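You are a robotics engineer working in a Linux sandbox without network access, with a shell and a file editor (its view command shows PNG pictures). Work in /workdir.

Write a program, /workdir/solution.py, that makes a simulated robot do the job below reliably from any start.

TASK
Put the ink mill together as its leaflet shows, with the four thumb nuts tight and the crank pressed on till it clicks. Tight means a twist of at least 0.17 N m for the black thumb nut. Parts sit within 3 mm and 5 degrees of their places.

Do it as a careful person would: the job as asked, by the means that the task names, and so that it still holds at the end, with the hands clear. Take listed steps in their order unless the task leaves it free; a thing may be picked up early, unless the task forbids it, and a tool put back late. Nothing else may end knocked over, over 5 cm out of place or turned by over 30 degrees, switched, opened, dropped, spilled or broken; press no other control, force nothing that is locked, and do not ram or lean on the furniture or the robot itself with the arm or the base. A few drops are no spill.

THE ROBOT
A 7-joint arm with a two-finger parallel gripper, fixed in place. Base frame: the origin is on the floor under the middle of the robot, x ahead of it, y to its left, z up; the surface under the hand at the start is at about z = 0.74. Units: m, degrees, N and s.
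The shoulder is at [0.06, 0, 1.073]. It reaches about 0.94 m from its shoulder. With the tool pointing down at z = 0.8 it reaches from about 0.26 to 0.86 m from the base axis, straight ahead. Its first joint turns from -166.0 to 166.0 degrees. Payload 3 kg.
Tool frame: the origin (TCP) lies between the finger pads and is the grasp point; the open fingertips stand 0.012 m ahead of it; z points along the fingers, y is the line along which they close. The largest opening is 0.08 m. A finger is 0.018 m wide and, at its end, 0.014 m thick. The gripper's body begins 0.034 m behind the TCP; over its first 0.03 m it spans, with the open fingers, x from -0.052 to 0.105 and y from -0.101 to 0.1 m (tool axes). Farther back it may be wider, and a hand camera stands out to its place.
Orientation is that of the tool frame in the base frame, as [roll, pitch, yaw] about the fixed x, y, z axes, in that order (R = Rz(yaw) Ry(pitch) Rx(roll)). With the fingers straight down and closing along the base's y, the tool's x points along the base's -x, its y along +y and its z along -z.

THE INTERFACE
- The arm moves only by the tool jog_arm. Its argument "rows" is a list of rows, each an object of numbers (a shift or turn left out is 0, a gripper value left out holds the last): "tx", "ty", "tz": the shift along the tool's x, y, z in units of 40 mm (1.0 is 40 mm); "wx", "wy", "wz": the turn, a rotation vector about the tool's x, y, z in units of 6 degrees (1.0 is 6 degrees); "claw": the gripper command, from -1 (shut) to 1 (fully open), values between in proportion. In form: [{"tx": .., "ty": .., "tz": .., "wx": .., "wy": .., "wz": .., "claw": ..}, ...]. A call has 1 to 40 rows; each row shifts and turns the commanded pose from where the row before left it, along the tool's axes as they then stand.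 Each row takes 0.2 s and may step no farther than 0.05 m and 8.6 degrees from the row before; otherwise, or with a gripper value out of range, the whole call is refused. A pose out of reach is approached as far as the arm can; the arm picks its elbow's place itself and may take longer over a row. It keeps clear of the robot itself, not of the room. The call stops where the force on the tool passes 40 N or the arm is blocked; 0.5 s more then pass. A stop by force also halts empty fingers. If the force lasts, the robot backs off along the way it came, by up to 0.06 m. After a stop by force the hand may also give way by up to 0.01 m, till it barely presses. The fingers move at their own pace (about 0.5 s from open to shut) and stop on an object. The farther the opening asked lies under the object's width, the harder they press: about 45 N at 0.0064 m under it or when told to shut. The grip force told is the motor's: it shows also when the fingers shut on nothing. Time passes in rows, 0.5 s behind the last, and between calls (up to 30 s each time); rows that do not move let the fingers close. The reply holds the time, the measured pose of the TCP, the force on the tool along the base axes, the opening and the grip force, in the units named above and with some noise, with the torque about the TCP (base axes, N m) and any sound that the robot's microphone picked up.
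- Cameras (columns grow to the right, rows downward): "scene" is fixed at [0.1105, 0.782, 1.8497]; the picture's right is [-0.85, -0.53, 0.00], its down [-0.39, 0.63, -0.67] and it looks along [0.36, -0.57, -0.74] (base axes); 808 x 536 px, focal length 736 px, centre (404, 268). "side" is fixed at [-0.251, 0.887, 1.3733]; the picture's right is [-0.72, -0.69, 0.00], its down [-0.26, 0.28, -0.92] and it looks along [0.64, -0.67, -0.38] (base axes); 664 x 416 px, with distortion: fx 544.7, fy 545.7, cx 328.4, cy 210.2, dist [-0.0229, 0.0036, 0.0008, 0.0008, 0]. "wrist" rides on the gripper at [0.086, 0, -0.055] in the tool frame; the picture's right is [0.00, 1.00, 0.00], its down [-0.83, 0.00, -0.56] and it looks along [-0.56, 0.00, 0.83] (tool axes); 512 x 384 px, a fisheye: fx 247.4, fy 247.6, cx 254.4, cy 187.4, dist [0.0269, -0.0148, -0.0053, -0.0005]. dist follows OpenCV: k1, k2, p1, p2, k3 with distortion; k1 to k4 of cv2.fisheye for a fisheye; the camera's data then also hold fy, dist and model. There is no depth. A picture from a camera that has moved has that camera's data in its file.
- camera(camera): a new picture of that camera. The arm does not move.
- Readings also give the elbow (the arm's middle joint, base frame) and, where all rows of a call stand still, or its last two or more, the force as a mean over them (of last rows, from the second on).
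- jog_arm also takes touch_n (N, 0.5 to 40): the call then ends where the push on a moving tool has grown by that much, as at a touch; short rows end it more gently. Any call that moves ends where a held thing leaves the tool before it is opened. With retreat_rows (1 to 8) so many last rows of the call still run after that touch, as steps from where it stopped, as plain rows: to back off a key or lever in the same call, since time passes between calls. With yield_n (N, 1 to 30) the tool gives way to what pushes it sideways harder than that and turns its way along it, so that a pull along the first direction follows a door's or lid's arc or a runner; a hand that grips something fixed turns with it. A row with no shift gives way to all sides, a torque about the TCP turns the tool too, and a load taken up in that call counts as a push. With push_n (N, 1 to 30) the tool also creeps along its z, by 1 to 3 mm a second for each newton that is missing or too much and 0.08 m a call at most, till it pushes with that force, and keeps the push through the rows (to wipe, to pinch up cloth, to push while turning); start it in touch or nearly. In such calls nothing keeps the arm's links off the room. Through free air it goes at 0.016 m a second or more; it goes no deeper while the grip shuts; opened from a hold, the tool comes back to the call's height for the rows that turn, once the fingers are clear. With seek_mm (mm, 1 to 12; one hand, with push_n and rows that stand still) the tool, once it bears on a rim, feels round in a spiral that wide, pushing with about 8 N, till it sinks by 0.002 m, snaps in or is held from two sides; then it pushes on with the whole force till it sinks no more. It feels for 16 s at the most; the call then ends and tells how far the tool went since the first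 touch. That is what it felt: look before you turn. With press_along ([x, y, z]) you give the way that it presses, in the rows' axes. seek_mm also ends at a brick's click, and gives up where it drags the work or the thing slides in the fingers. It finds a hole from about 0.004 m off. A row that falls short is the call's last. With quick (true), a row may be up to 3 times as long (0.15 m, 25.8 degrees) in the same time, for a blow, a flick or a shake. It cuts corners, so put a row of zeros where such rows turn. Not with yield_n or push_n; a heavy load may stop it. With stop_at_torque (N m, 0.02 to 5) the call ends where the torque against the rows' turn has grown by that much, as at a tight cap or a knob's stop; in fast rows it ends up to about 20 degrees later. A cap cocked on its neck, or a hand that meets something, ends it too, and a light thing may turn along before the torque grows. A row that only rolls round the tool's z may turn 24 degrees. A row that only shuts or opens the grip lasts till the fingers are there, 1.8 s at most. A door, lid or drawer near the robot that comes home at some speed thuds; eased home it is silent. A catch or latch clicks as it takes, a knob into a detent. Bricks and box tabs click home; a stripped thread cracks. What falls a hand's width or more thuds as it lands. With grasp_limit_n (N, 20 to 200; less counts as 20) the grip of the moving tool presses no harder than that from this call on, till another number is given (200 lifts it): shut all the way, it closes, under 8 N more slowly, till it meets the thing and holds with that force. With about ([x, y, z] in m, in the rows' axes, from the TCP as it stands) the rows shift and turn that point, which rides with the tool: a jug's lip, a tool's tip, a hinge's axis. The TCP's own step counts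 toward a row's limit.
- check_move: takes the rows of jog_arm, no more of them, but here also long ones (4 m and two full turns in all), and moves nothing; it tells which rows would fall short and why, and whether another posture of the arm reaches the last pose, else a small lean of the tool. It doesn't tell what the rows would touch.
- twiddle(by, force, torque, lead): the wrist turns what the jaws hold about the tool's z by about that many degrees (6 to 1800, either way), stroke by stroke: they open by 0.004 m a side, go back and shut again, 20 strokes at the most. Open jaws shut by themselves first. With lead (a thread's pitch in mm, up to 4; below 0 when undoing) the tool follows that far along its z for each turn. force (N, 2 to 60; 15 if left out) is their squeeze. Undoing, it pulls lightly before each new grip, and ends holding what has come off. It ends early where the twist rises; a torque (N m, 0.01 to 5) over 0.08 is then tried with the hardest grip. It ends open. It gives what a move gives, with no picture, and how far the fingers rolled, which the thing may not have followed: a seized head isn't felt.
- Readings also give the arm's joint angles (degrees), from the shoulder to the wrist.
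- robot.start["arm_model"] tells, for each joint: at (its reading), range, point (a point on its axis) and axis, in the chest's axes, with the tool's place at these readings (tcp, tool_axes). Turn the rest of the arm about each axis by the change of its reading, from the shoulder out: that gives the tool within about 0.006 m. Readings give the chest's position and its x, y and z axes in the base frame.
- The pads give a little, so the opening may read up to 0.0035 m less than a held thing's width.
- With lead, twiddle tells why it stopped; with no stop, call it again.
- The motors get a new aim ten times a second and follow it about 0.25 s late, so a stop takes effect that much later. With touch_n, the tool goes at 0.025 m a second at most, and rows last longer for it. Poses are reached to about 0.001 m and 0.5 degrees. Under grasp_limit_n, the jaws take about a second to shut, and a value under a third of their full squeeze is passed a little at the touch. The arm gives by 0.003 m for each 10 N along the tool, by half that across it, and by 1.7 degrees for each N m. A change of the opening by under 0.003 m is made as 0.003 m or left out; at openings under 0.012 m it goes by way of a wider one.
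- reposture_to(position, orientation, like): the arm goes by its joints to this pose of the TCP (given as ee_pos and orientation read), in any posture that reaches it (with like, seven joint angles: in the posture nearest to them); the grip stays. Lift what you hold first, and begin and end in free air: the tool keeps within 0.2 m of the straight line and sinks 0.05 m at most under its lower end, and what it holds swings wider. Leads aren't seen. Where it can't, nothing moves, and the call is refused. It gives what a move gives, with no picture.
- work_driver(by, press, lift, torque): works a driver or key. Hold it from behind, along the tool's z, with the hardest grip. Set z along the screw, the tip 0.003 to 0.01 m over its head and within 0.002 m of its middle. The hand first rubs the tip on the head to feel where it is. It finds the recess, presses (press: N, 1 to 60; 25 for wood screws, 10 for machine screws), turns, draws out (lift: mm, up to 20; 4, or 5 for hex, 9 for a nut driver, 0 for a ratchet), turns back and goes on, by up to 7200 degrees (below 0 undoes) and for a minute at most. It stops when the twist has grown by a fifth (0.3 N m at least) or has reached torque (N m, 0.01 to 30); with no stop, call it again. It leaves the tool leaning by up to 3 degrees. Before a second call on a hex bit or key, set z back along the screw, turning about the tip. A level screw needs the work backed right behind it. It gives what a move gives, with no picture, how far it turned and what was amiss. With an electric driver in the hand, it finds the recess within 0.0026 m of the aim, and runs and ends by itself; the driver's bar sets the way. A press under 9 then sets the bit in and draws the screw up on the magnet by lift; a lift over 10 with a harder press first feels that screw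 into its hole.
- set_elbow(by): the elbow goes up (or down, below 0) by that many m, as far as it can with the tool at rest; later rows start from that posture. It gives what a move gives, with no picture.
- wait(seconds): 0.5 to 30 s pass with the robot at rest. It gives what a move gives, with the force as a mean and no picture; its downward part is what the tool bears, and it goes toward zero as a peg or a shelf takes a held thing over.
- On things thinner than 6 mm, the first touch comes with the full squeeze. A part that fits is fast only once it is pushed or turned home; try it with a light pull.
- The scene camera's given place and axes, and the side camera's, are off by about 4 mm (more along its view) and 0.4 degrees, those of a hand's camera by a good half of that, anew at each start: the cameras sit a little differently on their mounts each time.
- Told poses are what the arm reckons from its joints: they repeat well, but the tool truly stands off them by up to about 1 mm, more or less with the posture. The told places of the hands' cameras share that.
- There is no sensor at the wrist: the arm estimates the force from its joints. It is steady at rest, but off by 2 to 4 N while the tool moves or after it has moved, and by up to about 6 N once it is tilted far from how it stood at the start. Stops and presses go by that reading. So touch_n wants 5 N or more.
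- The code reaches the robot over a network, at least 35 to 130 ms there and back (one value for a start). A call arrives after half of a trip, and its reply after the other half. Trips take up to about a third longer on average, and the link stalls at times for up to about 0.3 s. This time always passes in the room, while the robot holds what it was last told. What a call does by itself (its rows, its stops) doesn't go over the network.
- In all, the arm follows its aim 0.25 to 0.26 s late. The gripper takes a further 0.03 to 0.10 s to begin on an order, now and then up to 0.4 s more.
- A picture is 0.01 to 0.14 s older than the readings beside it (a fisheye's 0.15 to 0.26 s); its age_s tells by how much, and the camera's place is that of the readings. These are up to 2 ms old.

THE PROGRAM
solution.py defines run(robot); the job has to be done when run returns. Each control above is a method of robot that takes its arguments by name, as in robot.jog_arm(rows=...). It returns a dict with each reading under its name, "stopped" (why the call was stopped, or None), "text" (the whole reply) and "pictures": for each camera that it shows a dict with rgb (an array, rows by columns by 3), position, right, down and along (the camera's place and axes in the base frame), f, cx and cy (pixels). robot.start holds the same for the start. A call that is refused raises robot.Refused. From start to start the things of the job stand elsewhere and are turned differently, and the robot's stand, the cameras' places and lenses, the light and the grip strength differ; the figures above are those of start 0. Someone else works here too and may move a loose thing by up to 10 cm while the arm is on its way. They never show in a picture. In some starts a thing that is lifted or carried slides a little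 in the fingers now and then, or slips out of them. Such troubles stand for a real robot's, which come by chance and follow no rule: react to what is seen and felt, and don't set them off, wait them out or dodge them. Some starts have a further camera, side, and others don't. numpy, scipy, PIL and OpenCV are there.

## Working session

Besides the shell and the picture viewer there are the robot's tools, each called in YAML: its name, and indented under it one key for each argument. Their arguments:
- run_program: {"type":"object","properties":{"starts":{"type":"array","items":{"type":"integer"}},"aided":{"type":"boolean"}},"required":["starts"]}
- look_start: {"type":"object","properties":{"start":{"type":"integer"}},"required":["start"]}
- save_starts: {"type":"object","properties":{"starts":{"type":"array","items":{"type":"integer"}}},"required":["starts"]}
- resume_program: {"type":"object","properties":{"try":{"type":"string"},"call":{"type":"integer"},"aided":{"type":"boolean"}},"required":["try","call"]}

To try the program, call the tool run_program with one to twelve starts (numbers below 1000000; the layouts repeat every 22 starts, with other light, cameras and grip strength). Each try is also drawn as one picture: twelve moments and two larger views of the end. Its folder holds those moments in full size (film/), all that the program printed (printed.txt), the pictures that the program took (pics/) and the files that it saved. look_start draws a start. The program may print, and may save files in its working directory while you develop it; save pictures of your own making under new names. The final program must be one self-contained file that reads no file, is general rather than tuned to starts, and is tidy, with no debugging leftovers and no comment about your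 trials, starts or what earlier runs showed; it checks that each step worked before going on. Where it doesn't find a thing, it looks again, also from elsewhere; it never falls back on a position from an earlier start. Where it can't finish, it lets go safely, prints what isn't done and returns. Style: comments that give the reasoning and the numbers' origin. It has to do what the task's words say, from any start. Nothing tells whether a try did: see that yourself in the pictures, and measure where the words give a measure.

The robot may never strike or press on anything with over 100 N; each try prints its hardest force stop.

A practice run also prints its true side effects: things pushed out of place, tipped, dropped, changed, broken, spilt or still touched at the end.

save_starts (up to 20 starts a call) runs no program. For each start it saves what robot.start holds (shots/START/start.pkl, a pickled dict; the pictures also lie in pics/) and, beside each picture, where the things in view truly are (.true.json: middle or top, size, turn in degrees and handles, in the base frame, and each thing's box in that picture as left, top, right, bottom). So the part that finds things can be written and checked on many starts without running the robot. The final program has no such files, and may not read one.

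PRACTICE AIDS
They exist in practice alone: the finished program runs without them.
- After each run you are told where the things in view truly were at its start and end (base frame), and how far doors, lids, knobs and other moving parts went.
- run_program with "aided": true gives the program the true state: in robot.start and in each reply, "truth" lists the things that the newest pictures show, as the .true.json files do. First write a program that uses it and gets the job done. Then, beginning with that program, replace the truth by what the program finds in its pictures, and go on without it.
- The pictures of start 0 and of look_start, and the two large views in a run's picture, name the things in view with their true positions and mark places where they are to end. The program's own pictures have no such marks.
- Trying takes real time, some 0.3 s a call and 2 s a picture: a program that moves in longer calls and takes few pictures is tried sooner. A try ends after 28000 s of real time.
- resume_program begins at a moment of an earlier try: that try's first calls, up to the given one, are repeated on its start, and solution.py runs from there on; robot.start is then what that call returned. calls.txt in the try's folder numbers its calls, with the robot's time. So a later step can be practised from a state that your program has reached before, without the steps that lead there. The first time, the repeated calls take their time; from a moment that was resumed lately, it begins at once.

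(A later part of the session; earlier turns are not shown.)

```bash
cd /workdir/dev; wc -l p*.py x_dev.py build.py t12.py off.py; cat build.py; cat p1_geom.py
```

```text
   379 p1_geom.py
   158 p2_shapes.py
   422 p3_find.py
   149 p4_arm.py
   394 p5_plan.py
   517 p6_job.py
   338 p6_old.py
    58 x_dev.py
    13 build.py
    33 t12.py
    55 off.py
  2516 total
import sys,re
parts=['p1_geom.py','p2_shapes.py','p3_find.py','p4_arm.py','p5_plan.py','p6_job.py']
s=''.join(open('/workdir/dev/'+f).read() for f in parts)
if sys.argv[1:]==['final']:
    s=''.join(l[4:].replace('  #UNDENT','') if '#UNDENT' in l else l for l in s.splitlines(True) if not l.rstrip().endswith('#DEV'))
else:
    extra=[open(a).read() for a in sys.argv[1:] if a.endswith('.py')]; sys.argv=[a for a in sys.argv if a==sys.argv[0] or not a.endswith('.py')]
    resume=f'/workdir/runs/{sys.argv[1]}/state{sys.argv[2]}.pkl' if sys.argv[1:] else None
    s+=open('/workdir/dev/x_dev.py').read()+f'RESUME={resume!r}\n'+''.join(extra)
    if resume:
        s=s.replace('View(robot.start["pictures"]["wrist"]).told','pose()')
        ns={}; exec(s,ns); print('resume at call',ns['_U'](open(resume,'rb')).load()[1])
open('/workdir/solution.py','w').write(s); compile(s,'solution.py','exec')
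import contextlib
import dataclasses
import functools
import itertools

import cv2
import numpy as np
from scipy.spatial import ConvexHull, cKDTree
from scipy.spatial.transform import Rotation

MM = 0.001
EX, EY, EZ = np.eye(3)


# ---------------------------------------------------------------- poses

def unit(v):
    v = np.asarray(v, float)
    return v / np.sqrt((v * v).sum(-1, keepdims=True) + 1e-24)


def cross(a, b):
    return np.array([a[1] * b[2] - a[2] * b[1], a[2] * b[0] - a[0] * b[2], a[0] * b[1] - a[1] * b[0]])


def pose(p=(0, 0, 0), R=None):
    T = np.eye(4)
    T[:3, 3] = p
    if R is not None:
        T[:3, :3] = R
    return T


def shift(x=0.0, y=0.0, z=0.0):
    return pose((x, y, z))


def raised(T, height):
    return shift(z=height) @ T


def turn(axis, degrees):
    return pose(R=Rotation.from_rotvec(unit(axis) * degrees, degrees=True).as_matrix())


def about(point, R):
    """The turn R, made about a point instead of the origin."""
    return pose(point) @ R @ pose(-point)


def inv(T):
    return pose(-T[:3, :3].T @ T[:3, 3], T[:3, :3].T)


def apply(T, points):
    return np.asarray(points, float) @ T[:3, :3].T + T[:3, 3]


def motion(x):
    """The pose given by six numbers: a shift (m) and a rotation vector (rad)."""
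    return pose(x[:3], Rotation.from_rotvec(x[3:6]).as_matrix())


def numbers(T):
    return np.r_[T[:3, 3], Rotation.from_matrix(T[:3, :3]).as_rotvec()]


def gap(A, B):
    """How far two poses lie apart, in m and in degrees."""
    x = numbers(inv(A) @ B)
    return np.linalg.norm(x[:3]), np.degrees(np.linalg.norm(x[3:]))


def alike(A, B, metres, degrees):
    return bool(np.all(np.array(gap(A, B)) < (metres, degrees)))


def angle(a, b):
    return np.degrees(np.arccos(np.clip(unit(a) @ unit(b), -1, 1)))


def heading(v):
    return np.degrees(np.arctan2(v[1], v[0]))


def across(v):
    """Two unit vectors square to v and to each other."""
    a = unit(cross(v, EZ if abs(unit(v)[2]) < 0.9 else EX))
    return a, cross(unit(v), a)


# ---------------------------------------------------------------- shapes

class Shape:
    """A rigid thing: convex solids, and the edges by which a camera knows it.

    It is built from measures in mm and kept in m.
    """

    def __init__(self, spacing=1.5, colour=None):
        self.spacing, self.colour = spacing * MM, colour
        self.solids, self.colours, self.rods, self._edges = [], [], [], []

    def hull(self, corners):
        corners = np.array(corners, float) * MM
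        planes = ConvexHull(corners).equations
        planes = planes[np.sort(np.unique(planes.round(7), axis=0, return_index=True)[1])]
        self.solids.append((corners, planes))
        self.colours.append(self.colour)

    def line(self, a, b, crease=False):
        a, b = np.array(a, float) * MM, np.array(b, float) * MM
        n = max(1, int(np.linalg.norm(b - a) / self.spacing + 0.3))
        points = a + np.outer((np.arange(n) + 0.5) / n, b - a)
        self._edges.append((points, np.tile(unit(b - a), (n, 1)), np.full(n, crease)))

    def arc(self, centre, u, v, radius, start=0, end=360):
        n = max(2, int(np.radians(end - start) * radius * MM / min(self.spacing, MM) + 0.3))
        a = np.radians(start + (end - start) * (np.arange(n) + 0.5) / n)[:, None]
        points = (np.array(centre) + radius * (np.cos(a) * u + np.sin(a) * v)) * MM
        self._edges.append((points, np.cos(a) * v - np.sin(a) * u, np.zeros(n, bool)))

    def box(self, x, y, z, edges=True):
        corners = np.array(list(itertools.product(x, y, z)), float)
        self.hull(corners)
        for i, j in itertools.combinations(range(8), 2):
            if edges and i ^ j in (1, 2, 4):
                self.line(corners[i], corners[j], crease=True)

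    def rod(self, a, b, ra, rb=None, rims=(0, 1)):
        a, b, rb = np.array(a, float), np.array(b, float), ra if rb is None else rb
        u, v = across(b - a)
        ring = np.array([np.cos(t) * u + np.sin(t) * v for t in np.arange(16) * np.pi / 8])
        self.hull(np.r_[a + ra * ring, b + rb * ring])
        self.rods.append((a * MM, b * MM, ra * MM, rb * MM))
        for k in rims:
            self.arc((a, b)[k], u, v, (ra, rb)[k])

    def done(self):
        """Finishes the shape. Seams between flush boxes are no edges and are dropped."""
        self.corners = np.concatenate([c for c, _ in self.solids])
        self.centres = np.array([c.mean(0) for c, _ in self.solids])
        self.radii = np.array([np.linalg.norm(c - c.mean(0), axis=1).max() for c, _ in self.solids])
        self.middle = (self.corners.min(0) + self.corners.max(0)) / 2
        self.radius = np.linalg.norm(self.corners - self.middle, axis=1).max()
        if self._edges:
            points, tangents, crease = (np.concatenate(a) for a in zip(*self._edges))
            u, v = np.roll(tangents, 1, axis=1), np.roll(tangents, 2, axis=1)
            filled = sum(self.depth(points + 0.2 * MM * (i * u + j * v)) > 0
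                         for i in (-1, 1) for j in (-1, 1))
            keep = ~crease | (filled % 2 == 1)
            self.points, self.tangents = points[keep], tangents[keep]
        return self

    def skin(self, spacing):
        """Points spread over the surface, their outward normals and their colours."""
        rng = np.random.default_rng(0)
        found = []
        for (corners, _), colour in zip(self.solids, self.colours):
            hull = ConvexHull(corners)
            faces = corners[hull.simplices]
            area = np.linalg.norm(np.cross(*(faces[:, 1:] - faces[:, :1]).swapaxes(0, 1)), axis=1)
            n = int(area.sum() / 2 / spacing ** 2) + 1
            pick = np.searchsorted(np.cumsum(area), (np.arange(n) + 0.5) / n * area.sum())
            points = np.einsum("ni,nij->nj", rng.dirichlet(np.ones(3), n), faces[pick])
            found.append((points, hull.equations[pick, :3], np.full(n, colour, object)))
        points, normals, colours = (np.concatenate(a) for a in zip(*found))
        outer = self.depth(points + 0.3 * MM * normals) < 0
        return points[outer], normals[outer], colours[outer]

    def depth(self, points):
        """How deep points lie inside; below zero, how far outside at least."""
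        return np.max([-(p[:, :3] @ points.T + p[:, 3:]).max(0) for _, p in self.solids], axis=0)

    def hides(self, points, eye, grow=-0.12 * MM):
        """Which points the shape, grown by a margin, hides from the eye."""
        hidden = np.zeros(len(points), bool)
        rays, to = points - eye, self.centres - eye
        ahead = np.maximum(unit(rays) @ to.T, 0)
        near = (to * to).sum(1) - ahead ** 2 < (self.radii + 2 * abs(grow)) ** 2
        for k in np.flatnonzero(near.any(0)):
            some, planes = np.flatnonzero(near[:, k]), self.solids[k][1]
            rate = planes[:, :3] @ rays[some].T + 1e-15
            t = (grow - planes[:, :3] @ eye - planes[:, 3])[:, None] / rate
            enter, leave = np.where(rate < 0, t, 0).max(0), np.where(rate < 0, 1, t).min(0)
            hidden[some] |= np.maximum(enter, 0) < np.minimum(leave, 1)
        return hidden

    def outline(self, eye):
        """Points and tangents of all edges, with the flanks of the rods as the eye sees them."""
        points, tangents = [self.points], [self.tangents]
        for a, b, ra, rb in self.rods:
            length, axis = np.linalg.norm(b - a), unit(b - a)
            along = (eye - a) @ axis
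            away = eye - a - along * axis
            cos = np.clip((ra + (rb - ra) * along / length) / np.linalg.norm(away), -1, 1)
            n = max(1, int(length / self.spacing + 0.3))
            for side in (-1, 1):
                out = cos * unit(away) + side * np.sqrt(1 - cos ** 2) * cross(axis, unit(away))
                first, last = a + ra * out, b + rb * out
                points.append(first + np.outer((np.arange(n) + 0.5) / n, last - first))
                tangents.append(np.tile(unit(last - first), (n, 1)))
        return np.concatenate(points), np.concatenate(tangents)


# ---------------------------------------------------------------- pictures

class View:
    """A picture with its camera.

    `mount` corrects the camera's told place; `tint` is its colour cast, if that is known.
    """

    def __init__(self, picture, mount=np.eye(4), tint=None):
        self.rgb, self.tint = np.ascontiguousarray(picture["rgb"]), tint
        axes = np.array([picture["right"], picture["down"], picture["along"]], float).T
        self.told = pose(picture["position"], Rotation.from_matrix(axes).as_matrix())
        self.T = self.told @ mount
        self.focal = np.array([picture["f"], picture.get("fy", picture["f"])])
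        self.centre = np.array([picture["cx"], picture["cy"]])
        self.fisheye = picture.get("model") == "fisheye"
        self.dist = np.array(picture.get("dist", np.zeros(5)), float)
        self.size = np.array(self.rgb.shape[1::-1])
        self.cover = []  # posed shapes that stand in this view's way
        self.smooth = cv2.GaussianBlur(self.rgb.astype(np.float32), (0, 0), 0.6)

    @property
    def eye(self):
        return self.T[:3, 3]

    def grid(self, step=1):
        return np.mgrid[0:self.size[0]:step, 0:self.size[1]:step].T

    def _stretch(self, t):
        k = self.dist
        return 1 + t ** 2 * (k[0] + t ** 2 * (k[1] + t ** 2 * (k[2] + t ** 2 * k[3])))

    def pixels(self, q):
        """Pixels of points that are given in the camera's axes."""
        if self.fisheye:
            r = np.maximum(np.hypot(q[..., 0], q[..., 1]), 1e-12)
            t = np.minimum(np.arctan2(r, q[..., 2]), 1.4)
            xy = q[..., :2] * (t * self._stretch(t) / r)[..., None]
        else:
            xy = q[..., :2] / np.maximum(q[..., 2:], 1e-6)
            r2 = np.minimum(np.sum(xy ** 2, axis=-1, keepdims=True), 2)
            xy = xy * (1 + r2 * (self.dist[0] + r2 * self.dist[1]))
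        return xy * self.focal + self.centre

    def project(self, points):
        return self.pixels(apply(inv(self.T), points))

    def rays(self, pixels):
        xy = (np.asarray(pixels, float) - self.centre) / self.focal
        bent = np.maximum(np.linalg.norm(xy, axis=-1, keepdims=True), 1e-9)
        t = bent
        for _ in range(8):
            t = bent / (self._stretch(t) if self.fisheye
                        else 1 + t ** 2 * (self.dist[0] + t ** 2 * self.dist[1]))
        t = t if self.fisheye else np.arctan(t)
        return np.concatenate([xy / bent * np.sin(t), np.cos(t)], axis=-1) @ self.T[:3, :3].T

    def on_level(self, pixels, z):
        rays = self.rays(pixels)
        return self.eye + rays * (z - self.eye[2]) / np.minimum(rays[..., 2:], -1e-3)

    def inside(self, pixels, margin=3):
        ok = np.all((pixels > margin) & (pixels < self.size - 1 - margin), axis=-1)
        if self.fisheye:  # its picture fades to black outside a circle
            ok &= np.linalg.norm(pixels - self.centre, axis=-1) < 1.03 * self.focal[0] - margin
        return ok

    def sample(self, pixels, image=None):
        """Colours (or another image's values) between the pixels."""
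        image = self.smooth if image is None else image
        flat = np.asarray(pixels, np.float32).reshape(-1, 2)
        padded = np.zeros((len(flat) // 1024 + 1, 1024, 2), np.float32)
        padded.reshape(-1, 2)[:len(flat)] = flat
        out = cv2.remap(image, padded, None, cv2.INTER_CUBIC, borderMode=cv2.BORDER_REPLICATE)
        return out.reshape((-1,) + image.shape[2:])[:len(flat)].reshape(
            np.shape(pixels)[:-1] + image.shape[2:])


def covered(view, points, cover, grow=0.0):
    """Which points lie behind one of the posed shapes in `cover`."""
    hidden = np.zeros(len(points), bool)
    if cover and len(points):
        to = np.array([apply(T, shape.middle) for shape, T in cover]) - view.eye
        off = (to * to).sum(1) - np.maximum(unit(points - view.eye) @ to.T, 0).max(0) ** 2
        for (shape, T), miss in zip(cover, off):
            if miss < (shape.radius + 2 * abs(grow)) ** 2:
                back = inv(T)
                hidden |= shape.hides(apply(back, points), apply(back, view.eye), grow)
    return hidden


class Edges:
    """The visible edges of a posed shape, matched to the edges in a picture.

    Each edge point looks along its normal for a steep change of colour, up to
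    `reach` pixels away. With a long reach the points first agree on one shift
    of the whole outline, so that each doesn't run to an edge of its own.
    """

    def __init__(self, view, shape, T, reach, cover=()):
        eye = apply(inv(T), view.eye)
        points, tangents = shape.outline(eye)
        world = apply(T, points)
        at = view.project(world)
        keep = np.flatnonzero(view.inside(at, 4))
        keep = keep[~shape.hides(points[keep], eye)]
        keep = keep[~covered(view, world[keep], cover, 0.7 * MM)]
        way = view.project(apply(T, points[keep] + 1e-4 * tangents[keep])) - at[keep]
        self.view, self.index, self.points = view, keep, points[keep]
        at, along = at[keep], unit(way)
        self.normals = along[:, ::-1] * [1, -1]

        steps = np.arange(-reach - 1, reach + 1.01, 0.5)
        line = at[:, None] + steps[:, None] * self.normals[:, None]
        profile = np.mean([view.sample(line + s * along[:, None]) for s in (-1.5, 0, 1.5)], axis=0)
        slope = np.linalg.norm(profile[:, 2:] - profile[:, :-2], axis=2)
        steps = steps[2:-2]
        left, mid, right = slope[:, :-2], slope[:, 1:-1], slope[:, 2:]
        expected, width = np.zeros((len(at), 1)), 0.6 * reach
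        if reach > 4 and len(at):
            shifts = np.mgrid[-reach:reach + 1, -reach:reach + 1].reshape(2, -1)
            shifts = shifts[:, np.hypot(*shifts) <= reach]
            some = slice(None, None, len(at) // 400 + 1)
            votes = cv2.GaussianBlur(mid[some] / (mid[some] + 20), (7, 1), 0.15 * reach)
            column = np.rint(2 * (self.normals[some] @ shifts + reach - 0.5)).astype(int)
            votes = np.take_along_axis(votes, column.clip(0, len(steps) - 1), axis=1).sum(0)
            agreed = shifts[:, np.argmax(votes * (1 - 0.08 * (np.hypot(*shifts) / reach) ** 2))]
            expected, width = (self.normals @ agreed)[:, None], 0.35 * reach
        merit = np.where((mid > left) & (mid >= right), np.sqrt(mid), 0)
        merit = merit * np.exp(-0.5 * ((steps - expected) / width) ** 2)
        best = (np.arange(len(at)), merit.argmax(1))
        bend = np.minimum(left[best] - 2 * mid[best] + right[best], -1e-6)
        self.offset = steps[best[1]] + np.clip(0.25 * (left[best] - right[best]) / bend, -0.3, 0.3)
        self.found = at + self.offset[:, None] * self.normals
        self.strength = np.where(merit[best] > 0, mid[best], 0)

        # Grain gives slopes of about 4. An edge seen end-on tells little, and
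        # two edges that lie nearer together than the blur pull at each other.
        self.weight = self.strength ** 2 / (self.strength ** 2 + 8.0 ** 2)
        scale = 1e-4 * view.focal[0] / np.linalg.norm(world[keep] - view.eye, axis=1)
        self.share = np.minimum(np.linalg.norm(way, axis=1) / scale, 1)
        if len(at):
            i, j = cKDTree(at).query_pairs(4.0, output_type="ndarray").T
            apart = np.abs(np.sum((at[i] - at[j]) * self.normals[i], axis=1))
            crowded = (apart > 0.6) & (apart < 3) & (np.abs(np.sum(along[i] * along[j], 1)) > 0.8)
            self.share[np.unique(np.r_[i[crowded], j[crowded]])] *= 0.15
        self.weight *= self.share

    def misses(self, T, camera=None, points=None):
        """Pixels by which the edges of the shape at T miss those found."""
        camera = self.view.T if camera is None else camera
        at = self.view.pixels(apply(inv(camera) @ T, self.points if points is None else points))
        return np.sum((at - self.found) * self.normals, axis=1)

    def support(self, T):
        """The share of the edges that the picture bears out."""
        hit = (np.abs(self.misses(T)) < 1.0) & (self.strength > 6)
        return np.sum(self.share * hit) / max(np.sum(self.share), 1e-9)


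def solve(misses, weight, x, spread, scale, rounds=4):
    """Robust least squares. `spread` is how far each unknown is expected from zero.

    Neighbouring edge points share their errors, so each counts as good to one pixel only.
    """
    x, spread = np.array(x, float), np.asarray(spread, float)
    r = misses(x)
    J = np.array([(misses(x + 1e-6 * e) - r) / 1e-6 for e in np.eye(len(x))]).T
    for _ in range(rounds):
        w = weight / (1 + (r / scale) ** 2) ** 2
        step = -np.linalg.solve(J.T @ (w[:, None] * J) + np.diag(spread ** -2),
                                J.T @ (w * r) + x / spread ** 2)
        x, r = x + step, r + J @ step
    return x
```

```bash
cd /workdir/dev; cat p2_shapes.py
```

```text
# ---------------------------------------------------------------- the mill
# Measures are in mm, taken from close pictures of the parts. The mill's axes:
# x from the dish to the back, y toward the gears, z up; the origin lies on the
# table amid the four studs. Each part is drawn turned as it sits in the mill.

WALL_Y, STUD_X, PITCH = 54, 66, 37  # the walls' middles, the studs, slot to slot
BASE_TOP, SLOT_FLOOR, WALL_TOP, STUD_TOP = 12, 46, 68, 89
AXLE_Z, BAR_HEIGHT, GUARD_Y = 61.7, 12, 78
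BAR_TOP = WALL_TOP + BAR_HEIGHT
SIDES = (-1, 1)


def span(side, a, b):
    return sorted((side * a, side * b))


def frame_shape():
    s = Shape(2.0, "green")
    base, floor, top = BASE_TOP - 2, SLOT_FLOOR - 1, WALL_TOP - 1  # rounded edges look lower
    s.box((-81.5, 81.5), (-65.6, 91.3), (0, base))
    for k in SIDES:
        wall = span(k, WALL_Y - 3.9, WALL_Y + 3.9)
        s.box((-57.4, 57.4), wall, (base, floor))
        for j in SIDES:
            s.box(span(j, 9.4, PITCH - 9.4), wall, (floor, top))
            s.box(span(j, PITCH + 9.4, 57.4), wall, (floor, top))
            s.box(span(j, 57.4, 74.6), span(k, WALL_Y - 6.7, WALL_Y + 6.7), (base, top))
    s.colour = None
    for k in SIDES:
        s.rod((k * STUD_X, GUARD_Y, base), (k * STUD_X, GUARD_Y, 30.5), 2, rims=(1,))
        for j in SIDES:
            s.rod((j * STUD_X, k * WALL_Y, top), (j * STUD_X, k * WALL_Y, STUD_TOP - 1), 2.9)
            s.arc((j * 75, k * 30, 11.2), EX, EY, 3.8)  # the heads of the screws in the base
    return s.done()


def dish_shape():
    s = Shape(1.5, "blue")
    for x, y, r, z in ((26.8, 39.8, 8, 15.5), (24.7, 37.7, 6, 15.5), (26, 39, 7, 0.8)):
        for j in SIDES:
            s.line((j * x, r - y, z), (j * x, y - r, z))
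            s.line((r - x, j * y, z), (x - r, j * y, z))
            for k in SIDES:
                s.arc((j * (x - r), k * (y - r), z), j * EX, k * EY, r, 0, 90)
    s.hull([(j * (x - a), k * (y - b), z) for j in SIDES for k in SIDES
            for x, y, z in ((26.8, 39.8, 15.5), (25.9, 38.8, 0)) for a, b in ((0, 8), (2.4, 2.4), (8, 0))])
    return s.done()


def block_shape():
    s = Shape(1.0, "brass")
    s.box((-6.5, 6.5), (-7.4, 7.4), (0, 10.7), edges=False)
    for j in SIDES:
        s.box(span(j, 6.5, 8.7), (-7.4, 7.4), (1.4, 22))  # the lower edges are chamfered
        s.line((-6.5, j * 7.4, 0), (6.5, j * 7.4, 0))
        s.arc((0, j * 7.4, 16.3), EX, EZ, 5.3, 180, 360)
        for k in SIDES:
            s.box(span(j, 8.7, 12.9), span(k, 4.4, 7.4), (0.9, 22))
    return s.done()


def roller_shape(drive):
    s = Shape(1.5, "dull" if drive else "white")
    s.rod((0, -27.5, 0), (0, 27.5, 0), 18.2)
    s.colour = "brown"
    s.rod((0, 72.2, 0), (0, 80.2, 0), 18.4)
    s.colour = None
    s.rod((0, -68, 0), (0, 72.2, 0), 4.9, rims=(0,))
    for k in SIDES:
        s.rod((0, k * 42.1, 0), (0, k * 44.6, 0), 8)
    if drive:
        s.rod((0, -83, 0), (0, -68, 0), 3.8, rims=(0,))
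    return s.done()


def bar_shape():
    s = Shape(1.5, "shiny")
    s.box((-75, 75), (-7, 7), (0, BAR_HEIGHT + 0.2))
    s.colour = None
    for k in SIDES:
        s.arc((k * STUD_X, 0, BAR_HEIGHT + 0.2), EX, EY, 3.45)
        s.rod((k * PITCH / 2, 0, BAR_HEIGHT), (k * PITCH / 2, 0, 22), 2.3, rims=(0,))
    return s.done()


def nut_shape():
    s = Shape(1.0, "black")
    s.rod((0, 0, 6), (0, 0, 16), 11.7)
    s.arc((0, 0, 16), EX, EY, 3.3)
    s.colour = "brass"
    s.rod((0, 0, 0), (0, 0, 6), 6, rims=(0,))
    return s.done()


def hopper_shape():
    s = Shape(1.5, "copper")
    s.box((-13, 13), (-61, 61), (0, 2.8))
    s.rod((0, 0, 2.8), (0, 0, 20), 9.5, 21, rims=())
    s.rod((0, 0, 20), (0, 0, 36), 21, rims=())
    s.arc((0, 0, 36), EX, EY, 20.2)
    for k in SIDES:
        s.arc((0, k * WALL_Y, 2.8), EX, EY, 2.9)
    return s.done()


def guard_shape():
    s = Shape(2.0, "red")
    s.box((-59.5, 59.5), (-7.9, 7.9), (71.5, 75))
    s.box((-59.5, 59.5), (5.2, 7.9), (24.3, 71.5))
    for k in SIDES:
        s.box(span(k, 59.5, 72.9), (-7.9, 7.9), (0, 75))
    return s.done()


def crank_shape():
    """The origin is the mouth of the bore."""
    s = Shape(1.0, "brown")
    s.rod((0, -5.5, -39.6), (0, -34.6, -39.6), 6.2, 7.7, rims=())
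    s.rod((0, -34.6, -39.6), (0, -39.6, -39.6), 7.7, 5.5, rims=(1,))
    s.colour = "steel"
    s.rod((0, 0, 0), (0, -18.8, 0), 8.9)
    s.arc((0, 0, 0), EX, EZ, 4.5)
    s.box((-6.5, 6.5), (-5.5, 0), (-46.2, -7.5))
    return s.done()


def leaflet_shape():
    """An A3 card that leans back by 30 degrees; the origin is the middle of its foot."""
    s = Shape(8.0, "white")
    face = [(0, -210, 1), (0, 210, 1), (150, 210, 264), (150, -210, 264)]
    s.hull(face + [(170, -210, 1), (170, 210, 1)])
    for i in range(4):
        s.line(face[i], face[i - 1])
    return s.done()


@functools.lru_cache(maxsize=None)
def hand_shape(opening, whole=True):
    """The hand in the tool's axes, or only as much of it as its own camera sees.

    The measures are the task's, filled in from the fixed cameras' pictures.
    """
    s, pad = Shape(), opening / MM / 2
    for k in SIDES:
        s.box((-9, 9), span(k, pad, pad + 14.5), (-7, 12), edges=False)
        s.hull([(j * x, k * (pad + y), z) for j in SIDES for x, y, z in (
            (9, 5, -7), (9, 14.5, -7), (10.5, 26, -23), (10.5, 26, -36), (10.5, 8, -36))])
    s.hull([(j * x, k * y, z) for j in SIDES for k in SIDES
            for x, y, z in ((19, 103, -35), (22, 103, -100), (32 if whole else 22, 15, -100))])
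    if whole:
        s.box((-53, -20), (-18, 18), (-82, -42), edges=False)
        s.hull([(x, k * 17, z) for k in SIDES  # the camera on its bracket
                for x, z in ((20, -85), (20, -98), (90, -82), (110, -63), (95, -43), (74, -58))])
        s.box((-46, 46), (-100, 100), (-145, -100), edges=False)
        s.rod((0, 0, -145), (0, 0, -300), 58, rims=())
    return s.done()
```

```bash
cd /workdir/dev; cat p3_find.py
```

```text
# ---------------------------------------------------------------- finding things

TABLE_Z = 0.74  # told by the task
SHOULDER = np.array([0.06, 0.0, 1.073])

# Hue (degrees), saturation and brightness of each colour, as ranges, after the
# picture has been divided by the colour of the table around it.
COLOURS = {
    "green": ((100, 180), (0.16, 1), (0, 9)),
    "blue": ((205, 240), (0.22, 1), (0.2, 9)),
    "brass": ((31, 62), (0.25, 1), (0.2, 9)),
    "brown": ((10, 32), (0.25, 0.78), (0.15, 1.0)),
    "copper": ((10, 36), (0.48, 1), (0.3, 9)),
    "red": ((-15, 12), (0.35, 1), (0.2, 9)),
    "black": ((-60, 300), (0, 0.25), (0, 0.63)),
    "white": ((-60, 300), (0, 0.18), (1.16, 9)),
    "shiny": ((-60, 300), (0, 0.18), (1.12, 9)),  # steel that faces up
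    "steel": ((-60, 300), (0, 0.2), (0, 9)),
    "dull": ((-60, 300), (0, 0.2), (0, 1.3)),
    "table": ((-60, 300), (0, 0.12), (0.62, 1.2)),
}


def tints(view):
    """Red and blue against green (logarithms) at every fourth pixel, and where these may be the table's."""
    grid, small = view.grid(4), view.smooth[::4, ::4] + 1
    plain = view.inside(grid) & (small.min(2) > 0.55 * small.max(2)) & (small.max(2) > 30)
    near = plain & (np.linalg.norm(view.on_level(grid, TABLE_Z)[..., :2] - (0.45, 0), axis=-1) < 0.5)
    return np.log(small[..., ::2] / small[..., 1:2]), plain, near if near.sum() > 500 else plain


def table_tint(view):
    """In a wide view the table has the commonest plain colour: climbs to the peak of the tints."""
    tint, _, near = tints(view)
    peak = np.median(tint[near], axis=0)
    for width in (0.1, 0.06, 0.04):
        weights = np.exp(-0.5 * np.sum((tint[near] - peak) ** 2, axis=1) / width ** 2)
        peak = np.average(tint[near], axis=0, weights=weights + 1e-9)
    return peak


def colour_maps(view):
    """For each colour a map of the picture that tells where it shows; "open" is what isn't covered."""
    if not hasattr(view, "maps"):
        peak = table_tint(view) if view.tint is None else view.tint
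        tint, plain, near = tints(view)
        grey = np.exp(-0.5 * np.sum((tint - peak) ** 2, axis=2) / 0.04 ** 2) * plain
        grid, green = view.grid(4), view.smooth[::4, ::4, 1] + 1
        light = np.full_like(green, np.median(green[grey * near >= 0.5 * np.max(grey * near)]))
        for width, blur in ((0.35, 16), (0.15, 7)):  # follow the shadows, pass over the things
            w = (grey * np.exp(-0.5 * (np.log(green / light) / width) ** 2)).astype(np.float32)
            light = ((cv2.GaussianBlur(w * green, (0, 0), blur) + 0.01 * light)
                     / (cv2.GaussianBlur(w, (0, 0), blur) + 0.01))
        table = cv2.resize(light, tuple(view.size))[..., None] * np.exp([peak[0], 0, peak[1]])
        hsv = cv2.cvtColor(((view.smooth + 1) / table).astype(np.float32), cv2.COLOR_RGB2HSV)
        hsv[..., 0] = (hsv[..., 0] + 60) % 360 - 60
        seen = view.inside(view.grid())
        view.maps = {name: (cv2.inRange(hsv, *np.array(box, float).T) > 0) & seen
                     for name, box in COLOURS.items()}
        behind = covered(view, view.eye + view.rays(grid).reshape(-1, 3), view.cover, MM)
        view.maps["open"] = seen & (cv2.resize(np.float32(behind).reshape(grid.shape[:2]),
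                                               tuple(view.size)) == 0)
    return view.maps


def edge_maps(view):
    """For each of eight directions, how steep an edge runs across it near each pixel, 0 to 1."""
    if not hasattr(view, "slopes"):
        gx, gy = (cv2.Sobel(view.smooth, -1, *d, scale=0.125) for d in ((1, 0), (0, 1)))
        view.slopes = []
        for a in np.arange(8) * np.pi / 8:
            along, over = (np.sqrt(((gx * c + gy * s) ** 2).sum(2))
                           for c, s in ((np.cos(a), np.sin(a)), (-np.sin(a), np.cos(a))))
            slope = np.maximum(over - along, 0).astype(np.float32)
            view.slopes.append(cv2.blur(cv2.dilate(slope / (slope + 8), np.ones((3, 3))), (3, 3)))
        view.slopes = np.array(view.slopes)
    return view.slopes


def shows(view, colour, pixels):
    """Whether these pixels have that colour."""
    u, v = np.clip(np.rint(pixels).astype(int), 0, view.size - 1).T
    return colour_maps(view)[colour][v, u]


def blobs(view, colour, cover):
    """Patches of a colour: the area (m^2), points on the table behind it, whether it is cut short.

    The patches are taken a second time without their thin parts, which may
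    join a thing to a shadow or to its neighbour.
    """
    maps, found = colour_maps(view), []
    v, u = np.nonzero(maps[colour] & maps["open"])
    floor = view.on_level(np.c_[u, v], TABLE_Z)
    keep = np.flatnonzero((np.linalg.norm(floor[:, :2] - SHOULDER[:2], axis=1) < 1.05)  # in reach
                          & (unit(floor - view.eye)[:, 2] < -0.55))  # not seen at too flat an angle
    keep = keep[~covered(view, floor[keep], cover, 2 * MM)]
    v, u, floor = v[keep], u[keep], floor[keep]
    area = (np.linalg.norm(floor - view.eye, axis=1) / view.focal[0]) ** 2
    mask = np.zeros(view.rgb.shape[:2], np.uint8)
    mask[v, u] = 1
    border = cv2.dilate(np.uint8(~maps["open"] | (maps[colour] & (mask == 0))),
                        np.ones((5, 5), np.uint8))[v, u] > 0
    for thin in (3, 11):
        disc = cv2.getStructuringElement(cv2.MORPH_ELLIPSE, (thin, thin))
        core = cv2.dilate(cv2.morphologyEx(mask, cv2.MORPH_OPEN, disc), np.ones((3, 3), np.uint8))
        label = cv2.connectedComponents(core)[1][v, u]
        for k in np.flatnonzero(np.bincount(label, minlength=1) > 15):
            size, blob = area[label == k].sum(), floor[label == k]
            if k and not any(np.linalg.norm(blob.mean(0) - b.mean(0)) < 0.004 for _, b, _ in found):
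                found.append((size, blob[::len(blob) // 120 + 1],
                              thin > 3 or border[label == k].any()))
    return found


class Kind:
    """One kind of part: its shape, the colours that give it away and the ways it can lie.

    `rests` are turns of the shape, the usual ones first, and `usual` is their
    number; `period` is the turn about the vertical that leaves it looking the
    same. A hold is a place for the TCP, the line of closing and the width there.
    """

    def __init__(self, name, shape, seeds, period, rests=(pose(),), usual=1, holds=(), grain=2.0):
        self.name, self.shape, self.period, self.usual = name, shape, period, usual
        self.holds = [(np.array(at) * MM, axis, width * MM) for at, axis, width in holds]
        self.skin, self.normals, self.colours = shape.skin(grain * MM)
        self.seeds = {c: (self.skin[self.colours == c].mean(0),  # its middle, its mean outline
                          np.sum(self.colours == c) * (grain * MM) ** 2 / 4) for c in seeds}
        self.middle, self.radius = shape.middle, shape.radius
        self.centre = self.skin.mean(0)  # near enough its centre of mass
        self.rests = [shift(z=R[2, 3] - apply(pose(R=R[:3, :3]), shape.corners)[:, 2].min())
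                      @ pose(R=R[:3, :3]) for R in rests]
        painted = np.flatnonzero(self.colours != None)  # noqa: E711
        self.painted = painted[::len(painted) // 500 + 1]
        self.core = (self.skin - 1.5 * MM * self.normals)[self.painted]
        self.points = np.r_[shape.skin(4 * MM)[0], shape.corners]  # what the hand may not touch

    def on_table(self, T):
        """The pose moved up or down till the part touches the table."""
        return raised(T, TABLE_Z - apply(T, self.shape.corners)[:, 2].min())

    def tilt(self, T):
        """By how many degrees the part lies off its usual rests."""
        return min(angle(T[2, :3], rest[2, :3]) for rest in self.rests[:self.usual])

    def rests_about(self, T, axis):
        """The turns about a level axis after which the part lies still on the table.

        These are the lows of its centre of mass. With each comes how far it
        could be tipped either way and still fall back. All are in degrees.
        """
        angles = np.arange(-180, 180)
        arms = (self.shape.corners - self.centre) @ T[:3, :3].T
        height = -(np.outer(np.cos(np.radians(angles)), arms[:, 2])
                   + np.outer(np.sin(np.radians(angles)), arms @ cross(EZ, axis))).min(1)
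        rising = np.roll(height, -1) > height
        highs = angles[np.roll(rising, 1) & ~rising]
        return [(low, ((low - highs) % 360).min(), ((highs - low) % 360).min())
                for low in angles[rising & ~np.roll(rising, 1)]]

    def likeness(self, view, T, cover=None):
        """The share of the part's visible skin that has the right colour.

        With `cover` given, also tells what share of the skin is in sight at all.
        """
        eye, pick = apply(inv(T), view.eye), self.painted
        facing = np.sum(unit(eye - self.skin[pick]) * self.normals[pick], axis=1)
        pick, facing = pick[facing > 0.2], facing[facing > 0.2]
        if cover is not None:
            own = self.shape.hides(self.skin[pick], eye)
            pick, facing = pick[~own], facing[~own]
        world = apply(T, self.skin[pick])
        pixels = view.project(world)
        weight = facing * view.inside(pixels) * (
            shows(view, "open", pixels) if cover is None
            else ~covered(view, world, [*cover, *view.cover]))
        right, colours = np.zeros(len(pick)), self.colours[pick]
        colours[(colours == "shiny") & (self.normals[pick] @ T[2, :3] < 0.8)] = "steel"
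        for colour in set(colours):
            right[colours == colour] = shows(view, colour, pixels[colours == colour])
        share = weight @ right / max(weight.sum(), 1e-9)
        return share if cover is None else (share, weight.sum() / max(facing.sum(), 1e-9))


# A find's mark is a product of three shares (see `examine`): over SURE each is
# about 0.8 or more; under LIKELY, 0.7 each, it is taken for a brush or a shadow.
SURE, LIKELY = 0.55, 0.33

# How far a thing may be from where it is expected: along x, y, z (m) and about them (rad).
ON_TABLE = (0.02, 0.02, 1e-6, 1e-6, 1e-6, 0.5)
PROPPED = (0.01, 0.01, 0.01, 0.2, 0.2, 0.3)  # it has fallen against another thing
NARROW, WIDE = (5, 3, 2), (14, 8, 4, 2, 2)  # how many pixels away edges are sought, round by round


def fit(shape, views, T, spread=ON_TABLE, reaches=NARROW, cover=(), axes=None):
    """Moves a shape till its edges meet those in the views.

    `spread` tells how far it may well lie from T, along and about `axes`: by
    default the base's axes, through the shape's middle. Gives the pose and
    the share of its edges that were seen.
    """
    if axes is None:
        axes = pose(apply(T, shape.corners.mean(0)))
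    rest, x = inv(axes) @ T, np.zeros(6)
    for reach in reaches:
        edges = [Edges(v, shape, axes @ motion(x) @ rest, reach, [*cover, *v.cover]) for v in views]

        def misses(y):
            return np.concatenate([e.misses(axes @ motion(y) @ rest) for e in edges])

        x = solve(misses, np.concatenate([e.weight for e in edges]), x, spread, 0.45 * reach)
    T = axes @ motion(x) @ rest
    return T, np.average([e.support(T) for e in edges], weights=[len(e.points) + 1e-9 for e in edges])


def guesses(kind, view, blob, colour, rest):
    """Poses of a part, resting that way, that would explain a blob; the best first."""
    anchor = apply(rest, kind.seeds[colour][0])
    middle = blob.mean(0) + anchor[2] / (view.eye[2] - TABLE_Z) * (view.eye - blob.mean(0))

    def posed(x):
        return (shift(*middle[:2], TABLE_Z) @ turn(EZ, x[2])
                @ shift(x[0] - anchor[0], x[1] - anchor[1]) @ rest)

    @functools.lru_cache(maxsize=None)
    def outline(yaw):
        eye = apply(inv(posed((0, 0, yaw))), view.eye)
        points, tangents = (a[::len(a) // 150 + 1] for a in kind.shape.outline(eye))
        return np.array([points, points + MM * tangents])

    def merit(x):
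        T = posed(x)
        at, beyond = view.project(apply(T, outline(round(x[2], -1))))
        way = np.rint(np.arctan2(*(beyond - at).T[::-1]) * 8 / np.pi).astype(int) % 8
        u, v = np.clip(np.rint(at).astype(int), 0, view.size - 1).T
        return (edge_maps(view)[way, v, u].mean() * kind.likeness(view, T)
                * covered(view, blob, [(kind.shape, T)], 1.5 * MM).mean())

    step = min(15, np.degrees(0.008 / kind.radius))
    period = kind.period if rest is kind.rests[0] else 360
    yaws = np.linspace(0, period, max(1, int(period / step)), endpoint=False)
    merits = np.array([merit((0, 0, a)) for a in yaws])
    peaks = np.flatnonzero((merits >= np.roll(merits, 1)) & (merits >= np.roll(merits, -1))
                           & (merits > max(0.05, 0.7 * merits.max())))
    found = []
    for k in sorted(peaks, key=lambda k: -merits[k])[:3]:
        x, best = np.array([0, 0, yaws[k]]), merits[k]
        for size in (6, 2):
            for move in np.diag([size * MM, size * MM, step * size / 12 * (period > 0)]):
                for sign in SIDES:
                    while move.any() and (better := merit(x + sign * move)) > best + 1e-3:
                        x, best = x + sign * move, better
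        found.append((best, posed(x)))
    return [T for best, T in sorted(found, key=lambda f: -f[0]) if best > 0.1]


def on_bare_table(kind, view, T, cover):
    """The share of a narrow band round the part that shows the table."""
    eye, own = apply(inv(T), view.eye), kind.skin[::len(kind.skin) // 150 + 1]
    u, v = across(kind.middle - eye)
    band = np.concatenate([own + 6 * MM * way for way in (u, v, -u, -v)])
    band = apply(T, band[~kind.shape.hides(eye + 2 * (band - eye), eye, 2 * MM)])
    pixels = view.project(band)
    pixels = pixels[view.inside(pixels)]
    pixels = pixels[~covered(view, view.on_level(pixels, TABLE_Z), [*cover, *view.cover], 2 * MM)]
    return (np.sum(shows(view, "dull", pixels)) + 1) / (len(pixels) + 1)


def overlap(kind, T, shape, place, share=0.05):
    """Whether a part at T would lie inside another thing."""
    T = inv(place) @ T
    return (np.linalg.norm(apply(T, kind.middle) - shape.middle) < kind.radius + shape.radius
            and np.mean(shape.depth(apply(T, kind.core)) > 0) > share)


def examine(kind, views, T, cover, reaches=NARROW, spread=ON_TABLE):
    """Fits a part that lies on the table to the views that show it best.

    Gives its pose and a mark from 0 to 1: the share of its edges that are
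    seen, times the share of its skin that has the right colour, times the
    share of bare table round it.
    """
    middle = apply(T, kind.middle)
    near = [v for v in views if v.inside(v.project(middle), 8)]
    near = sorted(near, key=lambda v: np.linalg.norm(v.eye - middle) / v.focal[0])[:4]
    sight = [kind.likeness(v, T, cover)[1] / np.linalg.norm(v.eye - middle) for v in near]
    best = [near[k] for k in np.argsort(sight)[::-1][:2] if sight[k] > 0.65 * max(sight) > 0]
    if not best:
        return T, 0.0
    T, support = fit(kind.shape, best, T, spread, reaches, cover)
    if any(overlap(kind, T, shape, place) for shape, place in cover):
        return T, 0.0
    shares, seen = np.array([kind.likeness(v, T, cover) for v in best]).T
    shares *= [min(1, 1.25 * on_bare_table(kind, v, T, cover)) for v in best]
    return T, support * np.average(shares, weights=seen + 1e-9) * min(1, 1.7 * seen.max())


def examine_fallen(kind, views, T, cover, reaches=NARROW):
    """As `examine`, for a part that may also lean on something. That has to fit clearly better."""
    flat, mark = examine(kind, views, T, cover, reaches)
    if mark < 0.7:
        propped, other = examine(kind, views, flat, cover, WIDE, PROPPED)
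        low = apply(propped, kind.shape.corners)[:, 2].min() - TABLE_Z
        if -0.003 < low < 0.025 and 0.8 * other > mark:
            return propped, 0.8 * other
    return flat, mark


def detect(kinds, views, cover, fallen=False):
    """Parts of these kinds in the views, outside `cover`: (mark, kind, pose), the best first.

    Parts that have `fallen` may lie any way up.
    """
    patches = []
    for colour in {c for kind in kinds for c in kind.seeds}:
        for view in views:
            for area, blob, cut in blobs(view, colour, cover):
                pixel = np.linalg.norm(blob.mean(0) - view.eye) / view.focal[0]
                patches.append(((cut, pixel), view, colour, area, blob))
    found = []
    for _, view, colour, area, blob in sorted(patches, key=lambda p: p[0]):
        sure = [(kind.shape, T) for mark, kind, T in found if mark > SURE]
        if covered(view, blob, sure, 3 * MM).mean() > 0.85:
            continue
        for kind in kinds:
            if colour in kind.seeds and 0.2 < area / kind.seeds[colour][1] < 2.5:
                for rest in kind.rests[:None if fallen else kind.usual]:
                    for T in guesses(kind, view, blob, colour, rest):
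                        others = [other for other in sure if not overlap(kind, T, *other)]
                        T, mark = (examine_fallen if fallen else examine)(
                            kind, views, T, [*cover, *others])
                        found.append((mark, kind, T))
    kept = []
    for mark, kind, T in sorted(found, key=lambda f: -f[0]):
        if mark > 0.6 * LIKELY and not any(overlap(kind, T, k.shape, place) for _, k, place in kept):
            kept.append((mark, kind, T))
    return kept


def identify(kind, views, T, cover):
    """Makes sure from close views how a part lies near T: as thought, end for end, or another way up."""
    middle = apply(T, kind.middle)
    found = [examine_fallen(kind, views, about(middle, turn(EZ, a)) @ T, cover, WIDE) for a in (0, 180)]
    found += [(other, mark) for mark, _, other in detect([kind], views, cover, fallen=True)
              if np.linalg.norm(apply(other, kind.middle) - middle) < kind.radius + 0.01]
    note("identify", [(f[1], kind.tilt(f[0])) for f in found])  #DEV
    return max(found, key=lambda f: f[1])


def calibrate(pictures, frame, covers):
    """The hand camera's true seat and the frame's pose, from pictures round the frame."""
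    spread = [3 * MM] * 3 + [0.007] * 3 + [0.02, 0.02, 0.3 * MM, 1e-3, 1e-3, 0.1]
    x, views = np.zeros(12), [View(p) for p in pictures]
    for reach in (16, 10, 6, 4, 3, 2, 2):
        for v in views:
            v.T = v.told @ motion(x[:6])
        edges = [Edges(v, FRAME.shape, frame @ motion(x[6:]), reach, c) for v, c in zip(views, covers)]

        def misses(y):
            return np.concatenate([e.misses(frame @ motion(y[6:]), e.view.told @ motion(y[:6]))
                                   for e in edges])

        x = solve(misses, np.concatenate([e.weight for e in edges]), x, spread, 0.45 * reach)
    frame = frame @ motion(x[6:])
    return motion(x[:6]), frame, np.mean([e.support(frame) for e in edges])


def find_leaflet(view, frame):
    """The leaflet stands by the frame and faces the robot; its rim is brighter than all round it."""
    rim, way = LEAFLET.shape.points[::4], LEAFLET.shape.tangents[::4]
    inward = 0.012 * unit(np.cross(way, np.cross(rim.mean(0) - rim, way)))
    light = np.log(cv2.GaussianBlur(view.smooth.mean(2), (0, 0), 1.5) + 5)
    places = np.mgrid[-0.4:0.41:0.02, -0.4:0.41:0.02, 0:1].reshape(3, -1).T + frame[:3, 3]
    found = []
    for yaw in heading(frame[:3, 3] - SHOULDER) + np.arange(-60, 61, 5):
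        a, b = (view.project(apply(turn(EZ, yaw), rim + k * inward) + places[:, None]) for k in SIDES)
        step = np.tanh(5 * (view.sample(b, light) - view.sample(a, light)))
        merit = np.mean(step * view.inside(a) * view.inside(b), axis=1)
        found.append((merit.max(), pose(places[merit.argmax()]) @ turn(EZ, yaw)))
    merit, T = max(found, key=lambda f: f[0])
    return fit(LEAFLET.shape, [view], T, reaches=(8, 5, 3, 2))[0] if merit > 0.45 else None


def round_holds(z, width):
    return [((0, 0, z), turn(EZ, a)[:3, 0], width) for a in range(0, 180, 30)]


ON_SIDE, ON_END, UPSIDE_DOWN = turn(EX, 90), turn(EY, 90), turn(EX, 180)
ON_RACK, ON_ARM = shift(z=5.3 * MM), shift(z=-2.4 * MM)  # the crank lies on its arm, not its hub
LEAFLET = Kind("leaflet", leaflet_shape(), [], 360, grain=10)
FRAME = Kind("frame", frame_shape(), ["green"], 360, grain=4)

# The heights of the holds keep the fingertips (12 mm beyond the TCP) above
# what lies round the part in the mill: ribs, collars, the cap bars. The later
# holds are for parts that are hemmed in or have fallen over.
DISH = Kind("dish", dish_shape(), ["blue"], 180, (pose(), UPSIDE_DOWN), holds=[
    ((0, 0, 20.5), EX, 54), *[((0, k * 38.7, 18), EY, 2.5) for k in SIDES],
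    *[((k * 25.7, 0, 18), EX, 2.5) for k in SIDES], ((0, 0, 4), EX, 53)])
BLOCK = Kind("bearing block", block_shape(), ["brass"], 180, (pose(), ON_SIDE, ON_END, UPSIDE_DOWN),
             holds=[((0, 0, 15), EY, 14.8), ((0, 0, 14), EX, 25.8)], grain=1.5)
ROLLER = Kind("white roller", roller_shape(False), ["white"], 360, (ON_RACK, pose()),
              holds=[((0, 4, 4), EX, 36.4), ((0, 0, 21.5), EY, 55)])
DRIVE = Kind("drive roller", roller_shape(True), ["brown"], 360, (ON_RACK, pose()),
             holds=[((0, 0, 21.5), EY, 55), ((0, 4, 4), EX, 36.4)])
BAR = Kind("cap bar", bar_shape(), ["shiny"], 180, (pose(), ON_SIDE), holds=[
    ((0, 0, 15.5), EY, 14), *[((k * 42, 0, 14), EY, 14) for k in SIDES],
    *[((0, 0, z), EX, 41.6) for z in (25.5, 21)], ((0, 0, 6), EZ, 12)])
NUT = Kind("thumb nut", nut_shape(), ["black"], 0, (pose(), UPSIDE_DOWN, ON_SIDE, turn(EX, 46.5)),
           holds=round_holds(14.5, 23.4))
HOPPER = Kind("hopper", hopper_shape(), ["copper"], 180, (pose(), turn(EY, 68), UPSIDE_DOWN),
              holds=round_holds(33, 42) + [((0, k * 45, 12), EX, 26) for k in SIDES])
GUARD = Kind("guard", guard_shape(), ["red"], 360, (pose(), ON_SIDE, inv(ON_SIDE)), grain=3, holds=[
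    ((0, 0, 75), EY, 15.8), *[((k * 62, 0, 70), EY, 15.8) for k in SIDES],
    *[((k * 66.2, 0, z), EX, 13.4) for k in SIDES for z in (10, 50)]])
CRANK = Kind("crank", crank_shape(), ["brown"], 360,
             (ON_ARM @ ON_END, ON_ARM @ inv(ON_END), inv(ON_SIDE)), usual=2, holds=[
                 ((0, -17, 0), EZ, 17.8), ((0, -19.5, 0), EZ, 17.8), ((0, -25, -39.6), EZ, 14.5),
                 ((0, -3, -24), EY, 5.5), ((0, -14, 0), EX, 17.8)])
WANTED = {DISH: 1, BLOCK: 6, ROLLER: 2, DRIVE: 1, BAR: 2, NUT: 4, HOPPER: 1, GUARD: 1, CRANK: 1}
```

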